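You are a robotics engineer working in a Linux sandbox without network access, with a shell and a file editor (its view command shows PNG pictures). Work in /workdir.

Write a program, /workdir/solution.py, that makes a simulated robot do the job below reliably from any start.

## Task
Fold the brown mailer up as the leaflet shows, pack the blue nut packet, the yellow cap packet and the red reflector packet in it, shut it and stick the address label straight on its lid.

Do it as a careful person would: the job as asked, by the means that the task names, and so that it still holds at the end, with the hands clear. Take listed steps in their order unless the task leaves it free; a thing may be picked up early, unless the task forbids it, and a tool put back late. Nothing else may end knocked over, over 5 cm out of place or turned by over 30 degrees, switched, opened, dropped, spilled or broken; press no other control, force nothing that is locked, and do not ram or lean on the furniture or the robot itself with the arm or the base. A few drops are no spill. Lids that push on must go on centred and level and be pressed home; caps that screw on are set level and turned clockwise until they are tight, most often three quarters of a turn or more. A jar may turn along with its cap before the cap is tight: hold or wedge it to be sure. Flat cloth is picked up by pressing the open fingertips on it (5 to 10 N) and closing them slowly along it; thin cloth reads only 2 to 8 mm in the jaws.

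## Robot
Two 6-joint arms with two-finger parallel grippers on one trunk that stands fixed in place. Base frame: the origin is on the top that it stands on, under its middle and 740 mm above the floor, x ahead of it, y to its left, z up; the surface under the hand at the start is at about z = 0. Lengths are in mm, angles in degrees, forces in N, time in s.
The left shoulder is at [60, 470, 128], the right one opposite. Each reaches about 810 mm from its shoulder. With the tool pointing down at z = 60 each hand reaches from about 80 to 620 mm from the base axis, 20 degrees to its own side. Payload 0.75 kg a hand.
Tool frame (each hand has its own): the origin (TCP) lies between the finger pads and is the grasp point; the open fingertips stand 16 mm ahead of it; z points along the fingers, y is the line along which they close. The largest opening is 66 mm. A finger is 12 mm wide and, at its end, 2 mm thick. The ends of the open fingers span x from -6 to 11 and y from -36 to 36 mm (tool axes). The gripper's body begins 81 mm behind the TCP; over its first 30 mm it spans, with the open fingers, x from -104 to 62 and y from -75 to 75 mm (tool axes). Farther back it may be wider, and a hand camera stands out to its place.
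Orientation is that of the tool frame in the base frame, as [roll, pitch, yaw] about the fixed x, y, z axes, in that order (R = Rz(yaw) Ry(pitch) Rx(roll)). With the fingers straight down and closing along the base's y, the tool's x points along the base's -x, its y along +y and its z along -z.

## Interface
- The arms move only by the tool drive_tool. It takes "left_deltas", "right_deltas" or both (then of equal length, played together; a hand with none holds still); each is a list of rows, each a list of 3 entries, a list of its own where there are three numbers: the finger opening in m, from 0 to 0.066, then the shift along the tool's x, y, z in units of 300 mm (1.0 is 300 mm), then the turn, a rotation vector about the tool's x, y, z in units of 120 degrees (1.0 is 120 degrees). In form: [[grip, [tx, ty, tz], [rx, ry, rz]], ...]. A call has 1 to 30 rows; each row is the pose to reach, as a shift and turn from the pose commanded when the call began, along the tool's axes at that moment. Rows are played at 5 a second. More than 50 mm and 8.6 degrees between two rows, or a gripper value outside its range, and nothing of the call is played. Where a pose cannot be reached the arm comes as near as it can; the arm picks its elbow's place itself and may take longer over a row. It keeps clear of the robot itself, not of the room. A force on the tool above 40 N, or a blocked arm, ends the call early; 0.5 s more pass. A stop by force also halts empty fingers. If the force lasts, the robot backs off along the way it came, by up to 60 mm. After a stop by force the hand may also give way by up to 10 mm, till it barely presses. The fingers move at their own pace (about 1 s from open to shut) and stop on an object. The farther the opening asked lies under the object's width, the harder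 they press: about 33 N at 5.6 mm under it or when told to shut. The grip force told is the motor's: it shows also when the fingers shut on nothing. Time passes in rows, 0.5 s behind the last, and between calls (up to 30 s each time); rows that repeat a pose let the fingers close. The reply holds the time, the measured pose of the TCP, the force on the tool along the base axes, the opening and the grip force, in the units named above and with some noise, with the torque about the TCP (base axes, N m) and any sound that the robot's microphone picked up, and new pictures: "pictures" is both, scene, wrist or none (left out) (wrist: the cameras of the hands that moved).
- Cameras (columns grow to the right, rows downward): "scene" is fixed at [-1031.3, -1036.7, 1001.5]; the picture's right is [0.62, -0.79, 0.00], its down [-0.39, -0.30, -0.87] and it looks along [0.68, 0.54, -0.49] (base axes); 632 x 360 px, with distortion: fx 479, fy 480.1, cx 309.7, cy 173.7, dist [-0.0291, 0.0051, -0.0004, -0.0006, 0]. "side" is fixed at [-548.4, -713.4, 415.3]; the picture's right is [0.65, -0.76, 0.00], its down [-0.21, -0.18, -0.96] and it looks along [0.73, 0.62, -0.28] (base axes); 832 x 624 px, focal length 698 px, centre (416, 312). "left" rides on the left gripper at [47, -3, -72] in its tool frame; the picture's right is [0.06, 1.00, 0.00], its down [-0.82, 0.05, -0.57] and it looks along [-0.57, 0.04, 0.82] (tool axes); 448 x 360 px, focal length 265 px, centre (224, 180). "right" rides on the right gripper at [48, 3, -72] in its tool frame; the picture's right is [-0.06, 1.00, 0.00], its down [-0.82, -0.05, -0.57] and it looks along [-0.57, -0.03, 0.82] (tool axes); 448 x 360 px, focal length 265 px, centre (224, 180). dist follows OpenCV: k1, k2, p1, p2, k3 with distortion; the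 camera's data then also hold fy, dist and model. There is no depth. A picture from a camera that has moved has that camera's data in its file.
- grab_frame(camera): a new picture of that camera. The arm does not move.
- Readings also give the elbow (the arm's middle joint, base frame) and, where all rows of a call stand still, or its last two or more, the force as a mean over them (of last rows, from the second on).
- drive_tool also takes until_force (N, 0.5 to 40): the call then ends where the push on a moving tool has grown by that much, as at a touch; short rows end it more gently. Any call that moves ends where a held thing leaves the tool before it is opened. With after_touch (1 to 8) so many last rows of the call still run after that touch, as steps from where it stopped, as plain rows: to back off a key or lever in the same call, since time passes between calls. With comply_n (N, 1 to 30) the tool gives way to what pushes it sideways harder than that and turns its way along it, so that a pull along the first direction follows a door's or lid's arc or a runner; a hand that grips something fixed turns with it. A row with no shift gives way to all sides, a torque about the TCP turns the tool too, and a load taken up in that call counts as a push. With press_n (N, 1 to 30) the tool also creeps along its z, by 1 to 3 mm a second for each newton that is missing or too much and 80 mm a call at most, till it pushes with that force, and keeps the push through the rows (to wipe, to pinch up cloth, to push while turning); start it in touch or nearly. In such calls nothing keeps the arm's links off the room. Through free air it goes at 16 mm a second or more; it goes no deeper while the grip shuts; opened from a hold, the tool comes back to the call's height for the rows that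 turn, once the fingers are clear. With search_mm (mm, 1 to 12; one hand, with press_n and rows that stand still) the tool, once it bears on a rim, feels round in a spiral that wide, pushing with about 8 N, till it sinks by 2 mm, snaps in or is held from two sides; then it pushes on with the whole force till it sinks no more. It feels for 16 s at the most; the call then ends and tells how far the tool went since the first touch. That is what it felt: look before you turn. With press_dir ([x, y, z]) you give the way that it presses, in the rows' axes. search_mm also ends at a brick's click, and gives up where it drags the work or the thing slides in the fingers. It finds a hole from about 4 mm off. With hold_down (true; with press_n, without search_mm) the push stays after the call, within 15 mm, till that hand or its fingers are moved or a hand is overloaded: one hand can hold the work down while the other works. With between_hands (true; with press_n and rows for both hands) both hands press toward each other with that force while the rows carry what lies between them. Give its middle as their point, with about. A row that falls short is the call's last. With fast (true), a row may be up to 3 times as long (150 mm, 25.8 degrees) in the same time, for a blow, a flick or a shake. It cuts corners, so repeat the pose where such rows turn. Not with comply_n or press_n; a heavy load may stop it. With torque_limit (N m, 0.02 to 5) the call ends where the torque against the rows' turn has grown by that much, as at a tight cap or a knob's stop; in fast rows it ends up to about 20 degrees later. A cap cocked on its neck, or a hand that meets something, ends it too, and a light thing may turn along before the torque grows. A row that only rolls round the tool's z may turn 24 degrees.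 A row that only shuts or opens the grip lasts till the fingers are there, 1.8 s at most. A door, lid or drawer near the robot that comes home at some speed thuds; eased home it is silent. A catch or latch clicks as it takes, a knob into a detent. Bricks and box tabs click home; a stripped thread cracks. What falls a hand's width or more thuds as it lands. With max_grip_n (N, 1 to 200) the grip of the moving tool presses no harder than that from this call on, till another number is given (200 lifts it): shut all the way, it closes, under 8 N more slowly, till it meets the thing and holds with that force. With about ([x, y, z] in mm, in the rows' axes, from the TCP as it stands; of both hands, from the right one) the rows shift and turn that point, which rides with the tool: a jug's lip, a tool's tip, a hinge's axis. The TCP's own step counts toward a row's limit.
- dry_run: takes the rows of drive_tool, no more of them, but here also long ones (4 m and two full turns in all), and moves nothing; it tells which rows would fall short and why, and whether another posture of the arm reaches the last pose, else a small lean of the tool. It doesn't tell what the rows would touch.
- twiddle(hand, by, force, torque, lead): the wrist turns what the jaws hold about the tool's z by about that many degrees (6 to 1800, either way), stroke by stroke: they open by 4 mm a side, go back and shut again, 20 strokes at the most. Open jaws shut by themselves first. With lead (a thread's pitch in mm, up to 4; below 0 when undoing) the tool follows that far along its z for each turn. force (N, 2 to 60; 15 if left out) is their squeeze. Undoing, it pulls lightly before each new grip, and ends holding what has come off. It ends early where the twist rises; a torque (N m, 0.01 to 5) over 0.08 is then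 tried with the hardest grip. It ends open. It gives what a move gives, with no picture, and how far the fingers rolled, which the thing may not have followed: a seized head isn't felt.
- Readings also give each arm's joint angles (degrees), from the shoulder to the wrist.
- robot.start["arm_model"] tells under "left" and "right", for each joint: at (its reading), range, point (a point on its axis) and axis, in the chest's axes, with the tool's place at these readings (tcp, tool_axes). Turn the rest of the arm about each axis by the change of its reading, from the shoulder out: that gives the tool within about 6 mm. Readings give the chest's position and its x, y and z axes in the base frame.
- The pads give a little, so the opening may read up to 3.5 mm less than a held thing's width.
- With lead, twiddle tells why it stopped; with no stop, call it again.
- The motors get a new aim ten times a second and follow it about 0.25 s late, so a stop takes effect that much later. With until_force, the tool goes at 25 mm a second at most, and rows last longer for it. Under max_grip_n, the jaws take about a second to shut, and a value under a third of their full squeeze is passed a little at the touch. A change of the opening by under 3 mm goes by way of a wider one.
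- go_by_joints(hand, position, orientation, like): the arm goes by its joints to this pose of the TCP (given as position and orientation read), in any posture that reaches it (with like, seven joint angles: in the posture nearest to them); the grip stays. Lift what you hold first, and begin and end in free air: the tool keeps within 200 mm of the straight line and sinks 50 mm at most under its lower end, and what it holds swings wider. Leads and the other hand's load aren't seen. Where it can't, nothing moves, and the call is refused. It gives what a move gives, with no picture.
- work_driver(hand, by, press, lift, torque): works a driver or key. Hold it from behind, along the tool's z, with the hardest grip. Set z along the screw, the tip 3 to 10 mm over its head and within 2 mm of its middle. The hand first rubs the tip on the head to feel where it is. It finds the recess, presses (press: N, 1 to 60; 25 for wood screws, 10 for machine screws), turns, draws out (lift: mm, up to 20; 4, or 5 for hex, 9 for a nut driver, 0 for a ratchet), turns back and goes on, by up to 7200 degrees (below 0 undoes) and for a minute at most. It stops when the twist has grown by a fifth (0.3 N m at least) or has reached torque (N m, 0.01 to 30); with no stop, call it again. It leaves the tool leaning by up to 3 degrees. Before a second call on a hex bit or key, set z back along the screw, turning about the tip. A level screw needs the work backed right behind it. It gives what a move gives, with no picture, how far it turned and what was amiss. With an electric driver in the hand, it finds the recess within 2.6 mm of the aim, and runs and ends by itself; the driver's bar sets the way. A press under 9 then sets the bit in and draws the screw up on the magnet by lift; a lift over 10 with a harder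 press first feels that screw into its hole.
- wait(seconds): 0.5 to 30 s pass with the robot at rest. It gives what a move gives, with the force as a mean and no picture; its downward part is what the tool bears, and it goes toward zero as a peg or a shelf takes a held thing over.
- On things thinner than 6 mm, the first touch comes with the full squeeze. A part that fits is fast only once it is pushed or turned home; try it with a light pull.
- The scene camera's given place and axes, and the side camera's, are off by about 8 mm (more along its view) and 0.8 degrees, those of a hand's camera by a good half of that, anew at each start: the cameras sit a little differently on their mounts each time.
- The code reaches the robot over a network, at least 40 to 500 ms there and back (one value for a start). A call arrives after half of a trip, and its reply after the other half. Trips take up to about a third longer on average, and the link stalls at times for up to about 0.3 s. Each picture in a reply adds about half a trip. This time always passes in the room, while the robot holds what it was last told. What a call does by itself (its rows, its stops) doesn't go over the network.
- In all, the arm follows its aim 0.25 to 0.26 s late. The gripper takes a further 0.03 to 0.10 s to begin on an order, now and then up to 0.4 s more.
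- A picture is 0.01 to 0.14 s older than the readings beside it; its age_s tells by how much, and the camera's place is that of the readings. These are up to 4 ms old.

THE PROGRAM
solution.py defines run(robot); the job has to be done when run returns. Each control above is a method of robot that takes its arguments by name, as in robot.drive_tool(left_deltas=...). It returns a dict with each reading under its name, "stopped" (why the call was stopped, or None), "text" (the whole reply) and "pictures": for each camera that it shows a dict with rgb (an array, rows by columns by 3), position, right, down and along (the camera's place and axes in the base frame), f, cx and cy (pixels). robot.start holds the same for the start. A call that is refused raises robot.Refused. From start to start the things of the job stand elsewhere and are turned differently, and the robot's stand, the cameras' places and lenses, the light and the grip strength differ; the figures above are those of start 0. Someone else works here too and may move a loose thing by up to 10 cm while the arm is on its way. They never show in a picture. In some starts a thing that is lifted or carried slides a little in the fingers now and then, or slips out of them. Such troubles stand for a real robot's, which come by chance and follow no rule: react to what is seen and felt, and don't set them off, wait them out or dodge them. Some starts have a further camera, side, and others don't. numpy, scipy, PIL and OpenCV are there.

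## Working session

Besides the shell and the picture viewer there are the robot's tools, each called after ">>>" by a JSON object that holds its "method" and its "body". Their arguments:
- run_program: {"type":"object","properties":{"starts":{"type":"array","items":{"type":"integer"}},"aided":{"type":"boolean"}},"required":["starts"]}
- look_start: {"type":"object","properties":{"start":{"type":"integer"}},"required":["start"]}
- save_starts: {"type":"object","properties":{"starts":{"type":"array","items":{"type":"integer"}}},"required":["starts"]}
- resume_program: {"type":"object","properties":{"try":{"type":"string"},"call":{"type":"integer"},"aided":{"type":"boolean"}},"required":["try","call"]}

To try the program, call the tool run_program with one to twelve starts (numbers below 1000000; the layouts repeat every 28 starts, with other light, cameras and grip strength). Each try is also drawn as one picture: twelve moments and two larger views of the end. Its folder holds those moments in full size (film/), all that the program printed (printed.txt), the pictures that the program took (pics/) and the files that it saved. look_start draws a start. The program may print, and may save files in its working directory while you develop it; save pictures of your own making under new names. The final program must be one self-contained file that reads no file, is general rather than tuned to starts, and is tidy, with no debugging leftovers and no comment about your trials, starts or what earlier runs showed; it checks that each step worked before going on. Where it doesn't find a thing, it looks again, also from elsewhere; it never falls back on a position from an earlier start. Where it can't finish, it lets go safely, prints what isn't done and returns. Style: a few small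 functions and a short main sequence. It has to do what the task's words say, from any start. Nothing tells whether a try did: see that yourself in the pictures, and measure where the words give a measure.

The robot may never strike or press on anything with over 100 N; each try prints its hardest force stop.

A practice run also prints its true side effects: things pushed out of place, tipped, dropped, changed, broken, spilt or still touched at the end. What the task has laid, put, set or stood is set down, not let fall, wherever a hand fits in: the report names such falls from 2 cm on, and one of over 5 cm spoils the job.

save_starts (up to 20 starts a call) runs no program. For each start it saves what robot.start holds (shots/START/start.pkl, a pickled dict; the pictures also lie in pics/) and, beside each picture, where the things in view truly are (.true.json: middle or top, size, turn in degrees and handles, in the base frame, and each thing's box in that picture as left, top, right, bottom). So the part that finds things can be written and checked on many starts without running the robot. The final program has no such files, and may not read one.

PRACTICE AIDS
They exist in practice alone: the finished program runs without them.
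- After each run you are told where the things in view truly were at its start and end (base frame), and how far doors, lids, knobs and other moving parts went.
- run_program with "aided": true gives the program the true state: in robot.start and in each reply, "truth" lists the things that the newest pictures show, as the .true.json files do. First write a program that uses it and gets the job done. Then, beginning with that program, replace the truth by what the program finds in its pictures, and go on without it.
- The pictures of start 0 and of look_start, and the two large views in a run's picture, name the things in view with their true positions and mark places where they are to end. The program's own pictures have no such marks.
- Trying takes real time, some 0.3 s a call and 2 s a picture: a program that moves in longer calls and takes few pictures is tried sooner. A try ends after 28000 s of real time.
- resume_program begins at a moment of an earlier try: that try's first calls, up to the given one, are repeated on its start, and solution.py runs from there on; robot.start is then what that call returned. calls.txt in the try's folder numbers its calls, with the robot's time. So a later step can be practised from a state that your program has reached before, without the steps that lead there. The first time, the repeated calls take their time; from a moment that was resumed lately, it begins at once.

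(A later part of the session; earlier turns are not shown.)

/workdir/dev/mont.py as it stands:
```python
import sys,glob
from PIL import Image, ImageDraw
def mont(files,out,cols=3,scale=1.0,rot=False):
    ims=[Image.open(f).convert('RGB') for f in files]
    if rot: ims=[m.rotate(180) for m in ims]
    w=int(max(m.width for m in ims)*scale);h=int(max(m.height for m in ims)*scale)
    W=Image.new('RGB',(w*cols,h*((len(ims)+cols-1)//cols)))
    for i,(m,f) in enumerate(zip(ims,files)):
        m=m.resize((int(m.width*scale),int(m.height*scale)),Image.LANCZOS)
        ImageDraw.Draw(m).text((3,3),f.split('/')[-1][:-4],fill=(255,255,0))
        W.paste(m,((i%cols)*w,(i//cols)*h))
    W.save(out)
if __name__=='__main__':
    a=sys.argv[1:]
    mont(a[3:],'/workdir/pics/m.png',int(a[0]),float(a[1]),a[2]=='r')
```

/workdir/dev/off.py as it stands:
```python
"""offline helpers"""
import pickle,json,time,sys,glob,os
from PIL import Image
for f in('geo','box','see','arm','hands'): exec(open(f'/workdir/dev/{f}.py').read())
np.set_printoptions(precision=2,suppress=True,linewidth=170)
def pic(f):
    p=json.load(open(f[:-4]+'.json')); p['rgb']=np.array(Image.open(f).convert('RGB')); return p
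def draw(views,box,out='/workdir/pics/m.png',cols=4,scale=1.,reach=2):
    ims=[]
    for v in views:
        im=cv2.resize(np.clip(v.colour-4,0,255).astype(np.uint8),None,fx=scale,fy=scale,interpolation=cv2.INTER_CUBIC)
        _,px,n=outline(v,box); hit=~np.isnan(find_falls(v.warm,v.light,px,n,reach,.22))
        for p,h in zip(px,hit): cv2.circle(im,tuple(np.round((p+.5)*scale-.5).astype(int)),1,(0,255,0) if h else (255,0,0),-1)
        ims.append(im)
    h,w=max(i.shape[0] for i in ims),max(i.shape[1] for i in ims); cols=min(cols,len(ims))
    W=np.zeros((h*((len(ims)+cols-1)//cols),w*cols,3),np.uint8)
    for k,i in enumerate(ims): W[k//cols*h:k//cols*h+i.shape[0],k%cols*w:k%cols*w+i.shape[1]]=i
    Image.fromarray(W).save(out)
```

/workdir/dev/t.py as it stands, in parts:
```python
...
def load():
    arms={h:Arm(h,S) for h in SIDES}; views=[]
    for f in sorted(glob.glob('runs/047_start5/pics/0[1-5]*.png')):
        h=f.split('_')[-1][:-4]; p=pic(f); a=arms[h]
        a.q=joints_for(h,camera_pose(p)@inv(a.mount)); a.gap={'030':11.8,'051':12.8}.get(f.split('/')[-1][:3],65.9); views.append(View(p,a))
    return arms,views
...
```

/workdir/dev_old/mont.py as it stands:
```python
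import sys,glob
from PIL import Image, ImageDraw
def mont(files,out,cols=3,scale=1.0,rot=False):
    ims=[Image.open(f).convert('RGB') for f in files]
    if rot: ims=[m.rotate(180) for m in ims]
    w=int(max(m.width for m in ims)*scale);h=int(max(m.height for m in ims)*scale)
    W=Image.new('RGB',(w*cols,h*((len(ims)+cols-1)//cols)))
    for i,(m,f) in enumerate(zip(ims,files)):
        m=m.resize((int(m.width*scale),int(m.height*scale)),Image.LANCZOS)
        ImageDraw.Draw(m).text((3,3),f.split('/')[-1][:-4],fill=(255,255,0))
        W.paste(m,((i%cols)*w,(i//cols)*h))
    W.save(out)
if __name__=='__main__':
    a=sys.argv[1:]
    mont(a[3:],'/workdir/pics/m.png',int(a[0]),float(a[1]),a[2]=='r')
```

```bash
cd /workdir; for n in 5 8; do echo "=== $n"; sed -n '/^cal/,$p' runs/048_start$n/log.txt | cut -c1-190; done
```

```text
=== 5
cal [-0.01 -0.15 0.36 3.01 -0.31 -0.67] [-1.03 -2.58 -1.92 -0.23 0.55 0.30] [0.76 0.71 -0.26 -1.67 -2.00 -3.03] [3.83 0.21 0.07 0.34 -0.30 -0.10] [5.1 0.8 0.9]
== front wall 38
39 travel:688<approach<prise t=123 box=[56 177 -7]t0 L[-82 45 21] e[0 0 1] F[0 -1 1] g=65.9 
40 LOOK approach:759<prise<front_wall lr ok 224/0.90 0.2s err=[3.5 2.0 0.4] 
41 lever:827<prise<front_wall t=126 box=[56 177 -7]t0 L[-82 47 7] e[1 0 1] F[-1 0 2] g=65.9 
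42 lever:829<prise<front_wall t=128 box=[56 177 -7]t0 L[-83 46 3] e[0 -1 2] F[4 0 26] g=65.3 
43 bear:696<lever<prise t=129 box=[56 177 -7]t0 L[-83 46 3] e[0 -1 2] F[4 4 21] g=65.6 
44 lever:832<prise<front_wall t=132 box=[54 177 -7]t0 L[-83 46 2] e[-4 0 1] F[-4 0 17] g=56.6 
45 bear:696<lever<prise t=133 box=[54 177 -7]t0 L[-83 46 2] e[-4 0 1] F[-3 0 22] g=56.6 
46 lever:838<prise<front_wall t=135 box=[55 177 -7]t0 L[-83 47 9] e[-3 0 1] F[-4 -2 13] g=56.6 front=12
47 bear:696<lever<prise t=136 box=[55 177 -7]t0 L[-83 47 9] e[-3 0 1] F[-3 -1 20] g=56.6 
48 lever:838<prise<front_wall t=138 box=[55 177 -7]t0 L[-81 47 15] e[-3 0 1] F[-4 0 22] g=56.6 front=24
49 lever:838<prise<front_wall t=141 box=[55 177 -7]t0 L[-77 47 21] e[-3 0 0] F[-5 3 21] g=56.3 front=37
50 lever:838<prise<front_wall t=142 box=[55 177 -7]t0 L[-76 47 22] e[-3 0 0] F[-6 1 18] g=56.3 front=40
51 bear:696<lever<prise t=143 box=[55 177 -7]t0 L[-76 47 22] e[-3 0 0] F[-6 4 22] g=56.3 
52 lever:840<prise<front_wall t=145 box=[55 177 -7]t0 L[-81 47 14] e[-3 0 1] F[-3 -2 8] g=56.3 front=21
53 lever:843<prise<front_wall t=148 box=[58 177 -8]t0 L[-84 44 59] e[0 -1 -2] F[0 0 -2] g=65.9 front=18
54 LOOK prise:857<front_wall lr ok 280/0.80 0.2s err=[3.4 3.1 0.4] 
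55 travel:688<pinch<front_wall t=154 box=[58 177 -8]t0 L[-109 48 41] e[0 0 -1] F[0 -1 1] g=44.2 
56 pinch:772<front_wall t=156 box=[58 177 -8]t0 L[-85 48 24] e[0 0 -1] F[0 0 1] g=44.2 
57 pinch:773<front_wall t=159 box=[61 175 -8]t0 L[-87 49 23] e[2 0 -1] F[-1 0 4] g=2.6 front=32
58 front_wall:883 t=163 box=[59 180 5]t1 L[-85 48 26] e[-6 4 -1] F[0 7 2] g=2.9 front=35 Rfrontear=-10
59 LOOK front_wall:885 r ok 209/0.96 0.1s err=[3.5 2.9 0.8] Rfrontear=0(-10)
STOP 60 stopped in row 18 (left hand): the held thing left the tool; the commanded pose is now the measured one
60 front_wall:887 t=169 box=[110 155 -14]t0 L[-100 45 28] e[0 0 0] F[1 -1 -2] g=0.0 front=21 Rfrontear=0
61 release:712<withdraw t=171 box=[110 155 -14]t0 L[-73 46 68] e[1 -2 3] F[0 0 -2] g=30.1 
62 travel:688<watch<inspect t=176 box=[110 155 -14]t0 L[37 202 269] e[0 2 3] F[0 -1 -2] g=30.1 
63 watch:742<inspect t=177 box=[110 155 -14]t0 L[36 202 269] e[0 2 4] F[-1 1 -2] g=65.9 
64 LOOK inspect:750 lr ok 114/0.20 97/0.20 522/0.92 3.3s err=[6.0 2.9 0.7] 
65 travel:688<pinch<front_wall t=189 box=[110 155 -14]t0 L[-107 47 44] e[0 0 2] F[-1 1 1] g=44.2 
66 pinch:772<front_wall t=190 box=[110 155 -14]t0 L[-84 48 26] e[-1 0 2] F[-1 0 2] g=44.2 
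67 pinch:773<front_wall t=193 box=[113 154 -14]t1 L[-86 48 25] e[0 -1 1] F[-1 0 2] g=2.2 front=33
68 front_wall:883 t=198 box=[62 187 9]t1 L[-84 46 27] e[-5 3 -0] F[1 6 -1] g=2.6 front=35 Rfrontear=-7
69 LOOK front_wall:885 r ok 204/0.95 0.1s err=[4.9 3.7 0.3] Rfrontear=0(-6)
STOP 70 stopped in row 18 (left hand): the held thing left the tool; the commanded pose is now the measured one
70 front_wall:887 t=204 box=[119 166 -11]t0 L[-103 41 32] e[0 0 0] F[0 -1 -2] g=0.0 front=22 Rfrontear=1
71 release:712<withdraw t=206 box=[119 166 -11]t0 L[-76 45 72] e[2 -2 3] F[0 1 -1] g=30.1 
72 travel:688<watch<inspect t=210 box=[119 166 -11]t0 L[41 189 266] e[1 2 2] F[0 0 -2] g=30.1 
73 watch:742<inspect t=212 box=[119 166 -11]t0 L[41 189 266] e[1 3 2] F[0 0 -3] g=65.9 
74 LOOK inspect:750 lr ok 39/0.08 76/0.16 504/0.90 3.2s err=[5.1 2.9 0.6] 
=== 8
cal [0.38 0.09 -0.38 -1.14 0.23 -0.21] [-1.29 -0.01 5.80 0.09 0.44 -0.18] [0.09 0.15 0.31 -1.44 0.19 -4.82] [-4.92 -4.37 6.41 0.05 0.34 -0.00] [2.1 -1.2 -0.0]
== front wall 38
39 travel:688<approach<prise t=112 box=[78 177 -18]t0 L[-85 45 21] e[-1 1 0] F[-1 0 1] g=65.9 
40 LOOK approach:759<prise<front_wall lr ok 322/0.99 0.2s err=[1.6 -1.0 -0.0] 
41 lever:827<prise<front_wall t=114 box=[78 177 -18]t0 L[-83 44 6] e[1 -1 -0] F[0 -1 2] g=65.9 
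42 lever:829<prise<front_wall t=116 box=[78 177 -18]t0 L[-84 45 2] e[1 0 1] F[3 1 23] g=65.3 
43 lever:832<prise<front_wall t=118 box=[77 177 -18]t0 L[-83 46 2] e[-1 1 1] F[-1 5 24] g=63.0 
44 lever:838<prise<front_wall t=121 box=[77 177 -18]t0 L[-82 46 9] e[-1 1 1] F[-2 5 14] g=62.1 front=14
45 bear:696<lever<prise t=122 box=[77 177 -18]t0 L[-82 46 9] e[-1 1 1] F[-4 0 25] g=62.1 
46 lever:838<prise<front_wall t=124 box=[77 177 -18]t0 L[-80 45 15] e[-1 1 1] F[-4 5 22] g=61.4 front=26
47 lever:838<prise<front_wall t=126 box=[77 177 -18]t0 L[-76 45 21] e[-1 1 1] F[-3 6 24] g=60.0 front=40
48 lever:838<prise<front_wall t=128 box=[77 177 -18]t0 L[-75 45 22] e[-1 0 1] F[-4 7 26] g=59.7 front=43
49 bear:696<lever<prise t=129 box=[77 177 -18]t0 L[-75 45 22] e[-1 0 1] F[-4 7 22] g=59.5 
50 lever:840<prise<front_wall t=131 box=[77 177 -18]t0 L[-81 45 13] e[-2 1 1] F[-3 2 12] g=59.8 front=23
51 lever:843<prise<front_wall t=133 box=[79 176 -18]t0 L[-83 44 60] e[0 -1 -1] F[0 0 -3] g=65.9 front=20
52 LOOK prise:857<front_wall lr ok 362/0.91 0.2s err=[1.4 -0.1 -0.1] 
53 travel:688<pinch<front_wall t=139 box=[79 176 -18]t0 L[-109 46 41] e[2 0 -0] F[-1 0 1] g=43.8 
54 pinch:772<front_wall t=140 box=[79 176 -18]t0 L[-86 45 24] e[0 -1 0] F[-1 0 1] g=43.8 
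55 pinch:773<front_wall t=143 box=[82 175 -18]t0 L[-88 45 23] e[1 -1 -1] F[-2 0 3] g=2.4 front=33
56 front_wall:883 t=148 box=[64 188 7]t1 L[-88 44 26] e[-5 5 -2] F[0 10 1] g=2.9 front=36 Rfrontear=-10
57 LOOK front_wall:885 r ok 281/0.96 0.1s err=[3.1 0.2 0.4] front=39(35) Rfrontear=0(-10)
STOP 58 stopped in row 18 (left hand): the held thing left the tool; the commanded pose is now the measured one
58 front_wall:887 t=154 box=[130 164 -17]t0 L[-115 27 32] e[0 0 0] F[0 -1 -1] g=0.0 front=22 Rfrontear=-2
59 release:712<withdraw t=156 box=[130 164 -17]t0 L[-87 31 72] e[2 -3 3] F[-1 0 -2] g=30.1 
60 travel:688<watch<inspect t=160 box=[130 164 -17]t0 L[14 195 270] e[0 -1 2] F[-1 0 -2] g=30.1 
61 watch:742<inspect t=161 box=[130 164 -17]t0 L[14 196 269] e[0 1 2] F[0 -1 -1] g=65.9 
62 travel:688<watch<inspect t=163 box=[130 164 -17]t0 R[83 -139 274] e[0 0 2] F[-3 -5 -4] g=65.9 
63 watch:742<inspect t=164 box=[130 164 -17]t0 R[83 -139 275] e[0 0 2] F[-2 -3 -2] g=65.9 
64 LOOK inspect:750 lr ok 54/0.10 69/0.13 515/0.92 3.3s err=[2.4 -0.1 -0.0] 
65 travel:688<pinch<front_wall t=175 box=[130 164 -17]t0 L[-109 45 43] e[0 -1 1] F[0 0 1] g=44.0 
66 pinch:772<front_wall t=177 box=[130 164 -17]t0 L[-85 45 24] e[0 0 -0] F[0 -1 2] g=44.0 
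67 pinch:773<front_wall t=179 box=[132 163 -17]t0 L[-87 46 23] e[0 0 -1] F[0 0 2] g=2.2 front=34
68 front_wall:883 t=184 box=[66 197 12]t1 L[-87 44 26] e[-4 6 -1] F[1 8 -0] g=2.6 front=36 Rfrontear=-6
69 LOOK front_wall:885 r ok 264/0.96 0.1s err=[2.8 -0.1 0.4] Rfrontear=0(-6)
70 front_wall:887 t=189 box=[103 193 8]t0 L[-70 43 44] e[1 -1 10] F[6 9 34] g=16.2 front=77 Rfrontear=-12
STOP 71 stopped in row 3 (left hand): the force on the tool passed its limit at 48 N (the readings are from after the stop); the commanded
71 front_wall:888 t=190 box=[82 192 14]t0 L[-43 44 47] e[0 0 0] F[0 0 2] g=6.6 front=106
72 release:712<withdraw t=193 box=[106 195 10]t0 L[-42 41 80] e[0 -2 -2] F[1 -1 -2] g=29.6 front=61
73 travel:688<watch<inspect t=197 box=[106 195 10]t0 L[116 134 267] e[-3 -2 1] F[-1 -1 -2] g=29.6 
74 watch:742<inspect t=198 box=[106 195 10]t0 L[119 136 268] e[-1 1 2] F[0 1 -2] g=65.6 
75 LOOK inspect:750 lr ok 469/0.94 0.2s err=[3.9 -0.8 -0.3] front=47(61) Rfrontear=0(-12)
```

```bash
cd /workdir; for n in 11; do echo "=== $n"; sed -n '/^cal/,$p' runs/048_start$n/log.txt | cut -c1-190 | tail -14; done; sed -n '/^cal/,$p' runs/048_start3/log.txt | cut -c1-190
```

```text
=== 11
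42 lever:829<prise<front_wall t=108 box=[103 177 -38]t0 L[-79 52 1] e[0 0 0] F[1 1 26] g=65.8 
43 bear:696<lever<prise t=109 box=[103 177 -38]t0 L[-79 52 1] e[0 0 0] F[-1 3 22] g=65.8 
44 lever:832<prise<front_wall t=111 box=[103 177 -38]t0 L[-78 52 1] e[0 0 0] F[-2 8 18] g=62.4 
45 bear:696<lever<prise t=112 box=[103 176 -38]t0 L[-78 52 1] e[0 0 0] F[-2 7 23] g=62.4 
46 lever:838<prise<front_wall t=114 box=[103 176 -38]t0 L[-78 52 8] e[0 0 0] F[-1 5 16] g=62.0 front=14
47 bear:696<lever<prise t=114 box=[103 176 -38]t0 L[-77 52 8] e[0 0 1] F[-2 5 23] g=62.0 
48 lever:838<prise<front_wall t=116 box=[103 176 -38]t0 L[-76 52 15] e[0 0 0] F[-2 6 22] g=61.2 front=27
49 lever:838<prise<front_wall t=118 box=[103 176 -38]t0 L[-72 52 21] e[0 0 0] F[-2 5 23] g=60.0 front=40
50 lever:838<prise<front_wall t=119 box=[103 176 -38]t0 L[-71 52 22] e[0 -1 0] F[-3 7 22] g=59.6 front=43
51 lever:840<prise<front_wall t=121 box=[103 176 -38]t0 L[-77 52 13] e[-1 0 1] F[-1 1 16] g=60.0 front=23
52 lever:843<prise<front_wall t=123 box=[104 176 -38]t0 L[-78 52 59] e[1 0 -2] F[0 0 -2] g=66.0 front=18
53 LOOK prise:857<front_wall lr ok 256/0.99 0.2s err=[7.7 1.8 -0.7] front=15(18)
54 travel:688<pinch<front_wall t=127 box=[104 176 -38]t0 L[-117 94 55] e[23 26 17] F[-1 -3 -1] g=44.0 
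55 pinch:772<front_wall t=127 box=[104 176 -38]t0 L[-117 94 55] e[23 26 17] F[-1 -3 -1] g=44.0 
cal [0.44 0.05 0.06 -0.17 0.60 -1.66] [2.67 -0.12 4.50 0.20 0.47 -0.10] [-0.68 -0.24 -0.13 2.16 0.56 -2.65] [-3.42 3.58 3.73 -0.27 0.13 -0.45] [0.7 1.4 0.0]
== front wall 37
38 travel:688<approach<prise t=113 box=[120 162 18]t0 L[-85 46 22] e[0 -1 1] F[1 0 2] g=65.7 
39 LOOK approach:759<prise<front_wall lr ok 267/0.94 0.2s err=[0.1 1.6 -0.0] 
40 lever:827<prise<front_wall t=115 box=[120 162 18]t0 L[-85 46 7] e[0 -1 0] F[0 0 2] g=65.7 
41 lever:829<prise<front_wall t=117 box=[120 162 18]t0 L[-85 47 3] e[0 0 2] F[3 5 25] g=64.7 
42 lever:832<prise<front_wall t=119 box=[119 162 18]t0 L[-86 47 3] e[-3 -1 2] F[-2 -1 22] g=61.3 
43 lever:838<prise<front_wall t=122 box=[119 162 18]t0 L[-84 47 9] e[-3 0 1] F[-3 -2 14] g=59.6 front=13
44 bear:696<lever<prise t=123 box=[119 162 18]t0 L[-84 47 9] e[-3 0 1] F[-2 -3 21] g=59.6 
45 lever:838<prise<front_wall t=125 box=[119 162 18]t0 L[-82 48 15] e[-2 1 1] F[-3 -5 13] g=58.8 front=25
46 bear:696<lever<prise t=126 box=[119 162 18]t0 L[-82 48 15] e[-2 1 1] F[-3 -2 29] g=58.8 
47 lever:838<prise<front_wall t=128 box=[119 162 18]t0 L[-79 47 21] e[-2 0 1] F[-3 -1 28] g=58.2 front=38
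48 bear:696<lever<prise t=129 box=[120 162 18]t0 L[-79 48 21] e[-2 1 1] F[-5 0 20] g=58.0 
49 lever:838<prise<front_wall t=130 box=[120 162 18]t0 L[-78 48 22] e[-2 1 1] F[-3 -1 24] g=57.8 front=41
50 lever:840<prise<front_wall t=132 box=[120 162 18]t0 L[-84 48 14] e[-3 0 1] F[-3 3 10] g=57.3 front=21
51 lever:843<prise<front_wall t=134 box=[122 163 17]t0 L[-87 45 60] e[-1 0 -1] F[0 0 -2] g=65.9 front=18
52 LOOK prise:857<front_wall lr ok 346/0.99 0.2s err=[-0.1 2.1 0.1] front=23(18)
53 travel:688<pinch<front_wall t=141 box=[122 163 17]t0 L[-112 48 41] e[-1 1 -0] F[0 -1 2] g=44.1 
54 pinch:772<front_wall t=142 box=[122 163 17]t0 L[-86 46 23] e[1 0 -2] F[-2 -2 0] g=44.1 
55 pinch:773<front_wall t=145 box=[125 164 17]t0 L[-88 47 23] e[2 0 -2] F[-1 -1 3] g=2.5 front=31
56 front_wall:883 t=148 box=[77 198 17]t0 L[-87 46 26] e[5 0 -1] F[2 -3 0] g=2.3 front=38 Rfrontear=9
57 LOOK front_wall:885 r ok 291/1.00 0.1s err=[-0.1 0.9 0.0] Rfrontear=0(9)
58 front_wall:887 t=154 box=[80 197 16]t2 L[-37 48 39] e[2 1 -0] F[0 -1 2] g=2.1 back=2 front=120 Rfrontear=1
59 front_wall:888 t=156 box=[82 201 16]t0 L[-28 47 27] e[1 3 -3] F[0 3 11] g=2.3 back=0 front=141 Lfrontear=-7 Rfrontear=-7
60 front_wall:890 t=160 box=[72 196 16]t1 L[-64 46 42] e[0 0 -0] F[1 2 -0] g=2.1 front=77 Lfrontear=-1 Rfrontear=-1
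61 release:712<front_wall t=162 box=[72 195 16]t0 L[-71 48 81] e[0 0 -1] F[-1 0 -1] g=25.2 front=75
62 travel:688<watch<inspect t=168 box=[72 195 16]t0 L[164 116 264] e[1 1 -1] F[0 0 -2] g=25.2 
63 watch:742<inspect t=170 box=[72 195 16]t0 L[164 116 266] e[1 1 1] F[0 0 -1] g=65.5 
64 LOOK inspect:750 lr ok 526/0.97 0.2s err=[0.3 1.1 0.2] 
== back wall 64
65 travel:688<approach<prise t=175 box=[72 195 16]t0 L[251 0 21] e[0 -2 1] F[0 0 2] g=58.6 
66 LOOK approach:759<prise<back_wall lr ok 358/0.99 0.2s err=[0.4 2.0 0.2] 
67 lever:827<prise<back_wall t=178 box=[72 195 16]t0 L[250 2 7] e[-1 -1 0] F[0 -1 0] g=58.6 
68 lever:829<prise<back_wall t=179 box=[72 195 16]t0 L[251 2 1] e[-1 0 -0] F[0 0 19] g=58.8 
69 bear:696<lever<prise t=180 box=[72 195 16]t0 L[251 2 1] e[0 0 -0] F[-1 1 22] g=58.8 
70 lever:832<prise<back_wall t=182 box=[72 195 16]t0 L[250 3 1] e[0 0 0] F[0 0 16] g=55.6 
71 bear:696<lever<prise t=183 box=[72 195 16]t0 L[250 3 1] e[0 0 -0] F[0 0 25] g=55.6 
72 lever:838<prise<back_wall t=186 box=[72 195 16]t0 L[249 3 7] e[0 0 -0] F[3 -2 15] g=55.2 tuck=14
73 bear:696<lever<prise t=187 box=[72 195 16]t0 L[249 3 7] e[0 0 -0] F[1 0 27] g=55.2 
74 lever:838<prise<back_wall t=189 box=[72 195 16]t0 L[247 3 13] e[0 0 0] F[2 -2 23] g=54.6 tuck=26
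75 lever:838<prise<back_wall t=191 box=[72 195 16]t0 L[244 3 18] e[-1 0 0] F[0 -1 27] g=53.5 tuck=40
76 bear:696<lever<prise t=192 box=[72 195 16]t0 L[244 3 19] e[-1 0 0] F[3 -1 18] g=53.5 
77 lever:838<prise<back_wall t=194 box=[72 195 16]t0 L[242 3 22] e[0 0 -0] F[0 0 25] g=51.9 tuck=49
78 bear:696<lever<prise t=195 box=[72 195 16]t0 L[242 3 22] e[0 0 -0] F[1 0 21] g=51.9 
79 lever:840<prise<back_wall t=197 box=[72 195 16]t0 L[250 3 14] e[2 1 0] F[-1 1 6] g=48.3 tuck=25
80 lever:843<prise<back_wall t=200 box=[68 194 16]t0 L[257 4 61] e[0 2 -2] F[0 0 -2] g=65.7 tuck=23
81 LOOK prise:857<back_wall lr ok 378/0.99 0.2s err=[0.3 1.7 0.5] 
82 travel:688<press<back_wall t=208 box=[68 194 16]t0 R[1 -169 30] e[-1 1 2] F[0 0 1] g=0.0 
83 press:702<back_wall t=209 box=[68 194 16]t0 R[2 -170 11] e[0 0 1] F[0 0 1] g=0.0 
84 press:703<back_wall t=211 box=[68 193 16]t0 R[2 -170 3] e[-1 -1 -0] F[0 2 15] g=0.0 
85 bear:696<press<back_wall t=212 box=[68 193 16]t0 R[2 -170 3] e[-1 -1 -0] F[2 6 24] g=0.0 
86 travel:688<pinch<back_wall t=217 box=[68 193 16]t0 L[266 27 48] e[1 2 0] F[0 -1 2] g=51.9 
87 pinch:772<back_wall t=219 box=[68 193 16]t0 L[245 24 23] e[0 0 -1] F[1 0 1] g=51.9 
88 pinch:773<back_wall t=221 box=[68 193 16]t0 L[242 24 22] e[-2 -2 -3] F[0 0 2] g=2.1 tuck=46
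90 back_wall:907 t=232 box=[67 193 17]t0 L[-114 20 91] e[4 -2 0] F[6 3 2] g=1.9 back=86 lid=19 Rbackear=-5 tuck=5
91 back_wall:908 t=236 box=[67 193 17]t0 L[85 21 195] e[0 0 -2] F[1 -2 0] g=1.9 back=74 lid=7 Rbackear=-1 Router=-2 tuck=19
92 release:712<back_wall t=238 box=[67 193 17]t0 L[79 21 231] e[0 0 0] F[0 1 -2] g=24.8 back=71
93 let_up:708<back_wall t=241 box=[66 193 17]t0 R[-1 -170 122] e[-2 -1 -1] F[0 0 -2] g=0.0 Router=0
94 travel:688<watch<inspect t=246 box=[66 193 17]t0 L[170 113 266] e[1 0 -0] F[1 0 2] g=24.8 
95 watch:742<inspect t=248 box=[66 193 17]t0 L[170 113 266] e[0 0 -0] F[2 -1 1] g=65.9 
96 travel:688<watch<inspect t=253 box=[66 193 17]t0 R[50 -201 264] e[3 -1 0] F[-2 -5 -2] g=0.0 
97 watch:742<inspect t=254 box=[66 193 17]t0 R[51 -201 264] e[3 -1 0] F[-1 -3 -1] g=65.9 
98 LOOK inspect:750 lr ok 305/0.92 0.3s err=[0.2 0.5 -0.3] back=75(71) lid=1(6)
== right ears 98
100 travel:688<approach<pinch t=264 box=[66 193 17]t0 L[-74 88 75] e[0 0 1] F[-1 1 1] g=35.9 
101 LOOK approach:759<pinch<grab_front lr ok 409/0.96 0.2s err=[-1.5 -0.1 -0.3] lid=1(6)
102 pinch:772<grab_front<ears t=267 box=[66 193 17]t0 L[-65 72 32] e[0 0 -1] F[-1 0 1] g=35.9 
103 pinch:773<grab_front<ears t=269 box=[66 193 17]t0 L[-65 71 32] e[1 -1 -1] F[0 1 8] g=1.9 
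104 travel:688<watch<slide t=272 box=[66 193 17]t0 R[74 -239 259] e[0 1 -3] F[2 6 2] g=65.9 
105 watch:742<slide<ears t=273 box=[66 193 17]t0 R[74 -240 259] e[0 0 -3] F[1 1 -1] g=65.9 
106 slide:783<ears t=277 box=[216 167 0]t1 L[-65 72 34] e[1 -1 1] F[-1 3 0] g=1.9 
107 slide:784<ears t=278 box=[216 168 1]t0 L[-64 73 32] e[0 0 -1] F[0 -2 5] g=1.9 
108 LOOK inspect:750<slide<ears r ok 246/0.86 0.2s err=[0.2 0.8 -0.3] back=73(70) lid=2(6)
109 travel:688<fold_flap<ears t=283 box=[216 168 0]t0 R[92 -174 46] e[0 -1 1] F[1 0 1] g=0.0 
110 fold_flap:959<ears t=284 box=[216 168 0]t0 R[84 -131 17] e[-3 2 1] F[-1 -3 1] g=0.0 
112 fold_flap:961<ears t=292 box=[216 168 0]t0 R[50 -55 27] e[-2 0 0] F[-3 -6 0] g=0.0 back=63 Rbackear=160
113 fold_flap:962<ears t=296 box=[216 168 0]t0 R[30 -149 68] e[0 -2 -4] F[1 2 -2] g=0.0 Rbackear=86
114 travel:688<fold_flap<ears t=299 box=[216 168 0]t0 R[-88 -175 47] e[-1 0 1] F[-1 0 2] g=0.0 
115 fold_flap:959<ears t=300 box=[216 168 0]t0 R[-84 -135 18] e[-1 0 1] F[0 -2 1] g=0.0 
117 fold_flap:961<ears t=308 box=[219 171 2]t0 R[-48 -59 25] e[4 -1 -1] F[0 -4 0] g=0.0 Rfrontear=162
118 fold_flap:962<ears t=312 box=[219 171 2]t0 R[-37 -141 72] e[2 0 -3] F[1 4 -1] g=0.0 Rfrontear=86
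119 release:712<ears t=315 box=[218 170 1]t0 L[-77 88 77] e[0 -1 -2] F[0 -1 -2] g=29.8 
120 travel:688<watch<inspect t=318 box=[218 170 1]t0 L[18 169 264] e[0 1 0] F[-1 0 -2] g=29.8 
121 watch:742<inspect t=320 box=[218 170 1]t0 L[18 168 265] e[0 0 0] F[0 2 -1] g=65.9 
122 travel:688<watch<inspect t=323 box=[218 170 1]t0 R[-10 -185 261] e[4 -1 -0] F[-1 -4 -2] g=0.0 
123 watch:742<inspect t=324 box=[218 170 1]t0 R[-11 -184 262] e[3 0 0] F[-2 -2 -2] g=65.5 
124 LOOK inspect:750 lr ok 601/0.96 0.3s err=[1.0 1.6 0.6] back=66(63) lid=1(6)
== right wall 124
```

```bash
cd /workdir
sed -n 50,81p dev/chk.py; python3 - <<'E'
import json,glob
for n in range(28):
    T={t['name']:t for f in glob.glob(f'/workdir/shots/{n}/pics/*.true.json') for t in json.load(open(f))['things']}; m=T['brown mailer']; l=T['mailer leaflet']; b=T['spares board']
    print(n,m['centre'][:2],(m['yaw']+180)%180-90,'|',l['centre'][:2],l['yaw']+90,l['size'] if n<2 else '', '|',b['centre'][:2],b['yaw']+90, [k for k in T if 'mailer' not in k and 'packet' not in k and 'label' not in k and 'board' not in k])
E
```

```text
        for k,(h,U) in P[s].items():
            z=apply(U,h.v)[:,2].min()
            if z<(lim if k[:2] not in('f+','f-') else 0): out[t+k+'/table']=round(z)
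        if B is not None:
            bp=box_parts(B,ang)
            out.update(near_pairs({k:v for k,v in P[s].items() if k not in('f+','f-')},bp,lim,t))
            out.update(near_pairs({k:P[s][k] for k in('f+','f-')},bp,fl,t))
    if len(P)==2: out.update(near_pairs(P['left'],P['right'],lim+10,'LR:'))
    if B is not None: out.update({k:v for k,v in near_pairs(box_parts(B,ang),{k:v for k,v in WORLD.items() if k!='lbase2'},5,'box:').items()})
    return out,Q
def draw(hands,B=None,ang={},az=225,el=35,centre=None,scale=1.1,size=(480,400),world=True):
    parts=[]
    for s,(T,g) in hands.items(): parts+=[(v,(90,90,200) if s=='left' else (90,170,90)) for k,v in hand_parts(T,g,s)[0].items() if k!='upper']
    if B is not None: parts+=[(v,(215,170,110)) for v in box_parts(B,ang).values()]
    if world: parts+=[(v,(170,170,170)) for k,v in WORLD.items() if k in('foot','block','lbase','leaflet','board','feeder')]
    V=(turn('z',az+90)@turn('x',90-el))[:3,:3]; c=np.array(centre if centre is not None else B[:3,3]+(20,0,70))
    img=np.full((size[1],size[0],3),245,np.uint8); zb=np.full(img.shape[:2],-1e9); yy,xx=np.mgrid[:size[1],:size[0]]
    for (h,T),col in parts:
        for f in h.faces:
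            p=(apply(T,f)-c)@V*scale*(1,-1,1)+(size[0]/2,size[1]/2,0); n=np.cross(p[1]-p[0],p[2]-p[0])
            if abs(n[2])<1e-3: continue
            m=np.zeros(zb.shape,np.uint8); pi=np.round(p[:,:2]).astype(np.int32); cv2.fillConvexPoly(m,pi,1); cv2.polylines(m,[pi],True,2)
            z=np.clip(p[0,2]-(n[0]*(xx-p[0,0])+n[1]*(yy-p[0,1]))/n[2],p[:,2].min(),p[:,2].max()); k=(m>0)&(z>zb); zb[k]=z[k]
            img[k]=np.array(col)*(.55+.45*abs(unit(n)[2])); img[k&(m==2)]=np.array(col)*.4
    return img
def sheet(ims,cols=4):
    ims=ims+[ims[0]*0]*(-len(ims)%cols)
    cv2.imwrite('/workdir/pics/m.png',np.vstack([np.hstack(ims[i:i+cols]) for i in range(0,len(ims),cols)])[...,::-1])
def place_world(T):
    f=T['label feeder']; F=planar(*f['centre'][:2],f['yaw']+90); l=T.get('mailer leaflet',dict(centre=(490,150),yaw=-90))
    WORLD['feeder']=(cube((-59,59),(-60,60),(0,87)),F); WORLD['board']=(cube((-290,70),(-85,85),(0,12)),F)
    WORLD['leaflet']=(Hull([(x,y,z) for y in(-210,210) for x,z in((-96,0),(96,265),(96,0))]),planar(*l['centre'][:2],l['yaw']+90))Traceback (most recent call last):
  File "<stdin>", line 3, in <module>
KeyError: 'spares board'
```

View /workdir/runs/048_start8/film.png

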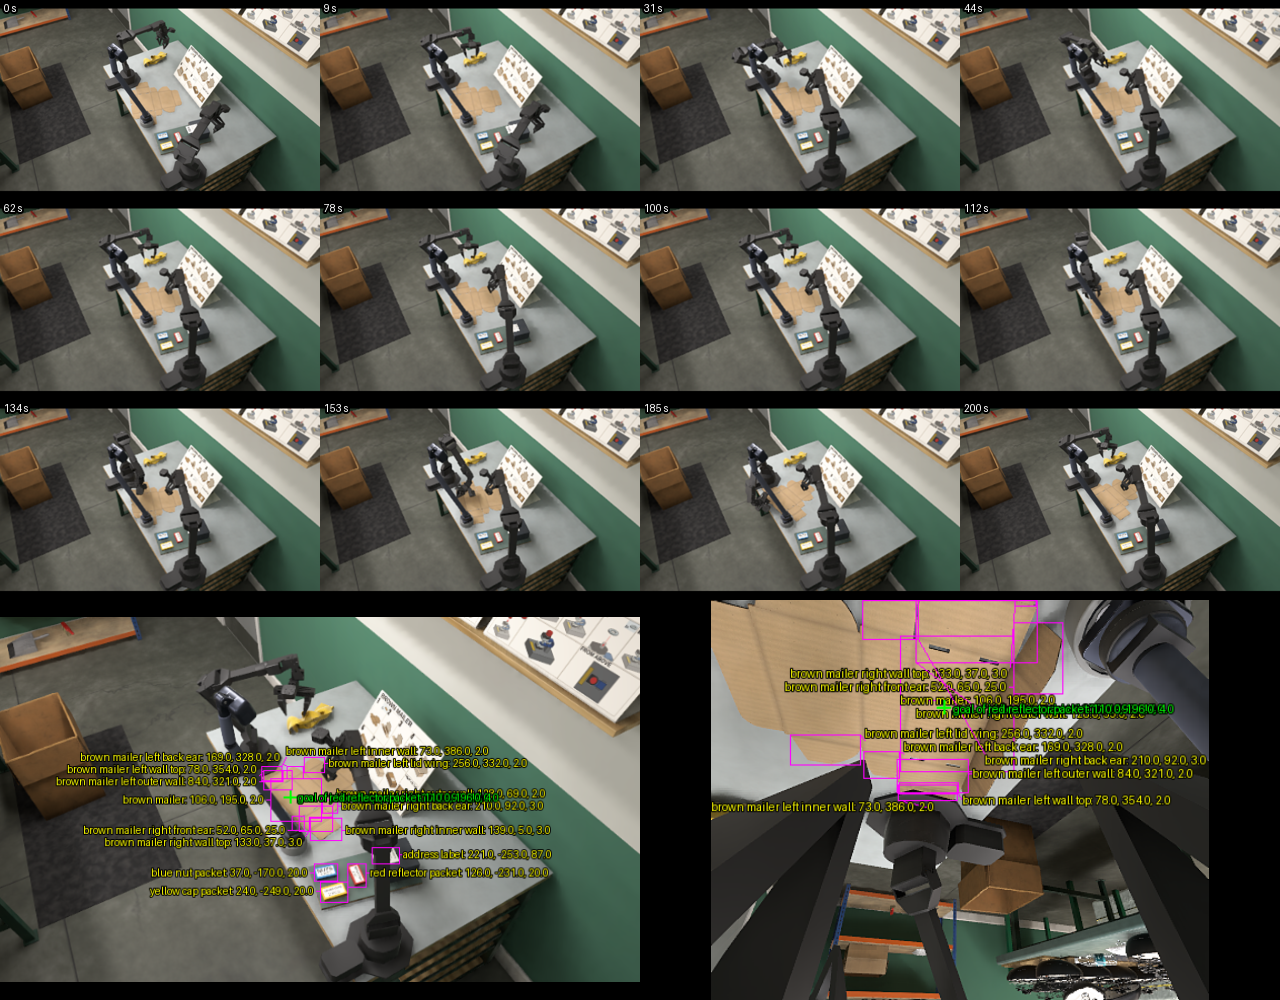

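```bash
cd /workdir; python3 - <<'E'
import json,glob
for n in range(28):
    T={t['name']:t for f in glob.glob(f'/workdir/shots/{n}/pics/*.true.json') for t in json.load(open(f))['things']}; m=T['brown mailer']; l=T.get('mailer leaflet',dict(centre=[0,0],yaw=0,size=0)); b=T['label feeder']
    print(n,m['centre'][:2],(m['yaw']+180)%180-90,'|',l['centre'][:2],l['yaw']+90,l['size'] if n<2 else '', '|',b['centre'][:2],b['yaw']+90, [(k,T[k]['centre'][:2]) for k in T if 'mailer' not in k and 'packet' not in k and 'label' not in k and 'board' not in k])
E
python3 dev/mont.py 2 1.2 n shots/3/pics/000_side.png shots/1/pics/000_side.png shots/2/pics/000_scene.png shots/7/pics/000_scene.png 2>&1 | tail -1; ls shots/*/pics/*side.png | wc -l
```

```text
0 [102.0, 191.0] 7.0 | [520.0, 153.0] -4.0 [420.0, 193.0, 265.0] | [260.0, -206.0] 5.0 []
1 [115.0, 213.0] 8.0 | [502.0, 171.0] 1.0 [420.0, 193.0, 265.0] | [254.0, -164.0] -1.0 []
2 [106.0, 217.0] 1.0 | [489.0, 218.0] 6.0  | [271.0, -183.0] -4.0 []
3 [120.0, 162.0] 18.0 | [0, 0] 90  | [289.0, -261.0] -18.0 []
4 [84.0, 196.0] -16.0 | [503.0, 124.0] 0.0  | [272.0, -224.0] -2.0 [('yellow cloth', [376.0, 582.0])]
5 [56.0, 177.0] -7.0 | [510.0, 162.0] -8.0  | [262.0, -174.0] 1.0 []
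6 [107.0, 201.0] 7.0 | [515.0, 214.0] 11.0  | [294.0, -242.0] -9.0 []
7 [76.0, 183.0] -18.0 | [527.0, 193.0] 3.0  | [275.0, -188.0] 6.0 []
8 [78.0, 177.0] -18.0 | [520.0, 124.0] -2.0  | [263.0, -262.0] -13.0 [('yellow cloth', [376.0, 582.0])]
9 [65.0, 182.0] 26.0 | [531.0, 179.0] 13.0  | [293.0, -162.0] -1.0 []
10 [60.0, 219.0] -30.0 | [493.0, 217.0] 14.0  | [288.0, -157.0] 3.0 []
11 [103.0, 177.0] -38.0 | [507.0, 129.0] -9.0  | [286.0, -229.0] -5.0 [('yellow cloth', [376.0, 582.0])]
12 [78.0, 215.0] -21.0 | [501.0, 186.0] 15.0  | [263.0, -182.0] 0.0 []
13 [118.0, 184.0] 22.0 | [0, 0] 90  | [251.0, -171.0] 2.0 []
14 [64.0, 181.0] -17.0 | [492.0, 103.0] -5.0  | [256.0, -215.0] -6.0 []
15 [64.0, 214.0] 11.0 | [523.0, 127.0] -3.0  | [249.0, -200.0] 4.0 []
16 [86.0, 177.0] -18.0 | [505.0, 216.0] -9.0  | [262.0, -228.0] -8.0 []
17 [66.0, 217.0] -7.0 | [504.0, 257.0] -5.0  | [272.0, -209.0] -2.0 []
18 [95.0, 166.0] 13.0 | [530.0, 142.0] -18.0  | [245.0, -158.0] -1.0 []
19 [121.0, 184.0] -28.0 | [533.0, 189.0] 14.0  | [258.0, -203.0] -10.0 []
20 [44.0, 206.0] 12.0 | [510.0, 157.0] -1.0  | [271.0, -201.0] -11.0 []
21 [106.0, 168.0] 4.0 | [506.0, 239.0] 1.0  | [276.0, -160.0] -1.0 []
22 [107.0, 211.0] -16.0 | [522.0, 177.0] 15.0  | [281.0, -202.0] -1.0 []
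23 [64.0, 218.0] -16.0 | [519.0, 156.0] -1.0  | [256.0, -220.0] -3.0 []
24 [91.0, 179.0] -27.0 | [511.0, 155.0] 12.0  | [258.0, -162.0] 0.0 []
25 [108.0, 187.0] -37.0 | [533.0, 185.0] -10.0  | [273.0, -172.0] 1.0 []
26 [104.0, 212.0] -25.0 | [515.0, 115.0] -12.0  | [263.0, -226.0] -2.0 []
27 [58.0, 210.0] -1.0 | [500.0, 100.0] -7.0  | [250.0, -244.0] -5.0 [('yellow cloth', [376.0, 582.0])]
28
```

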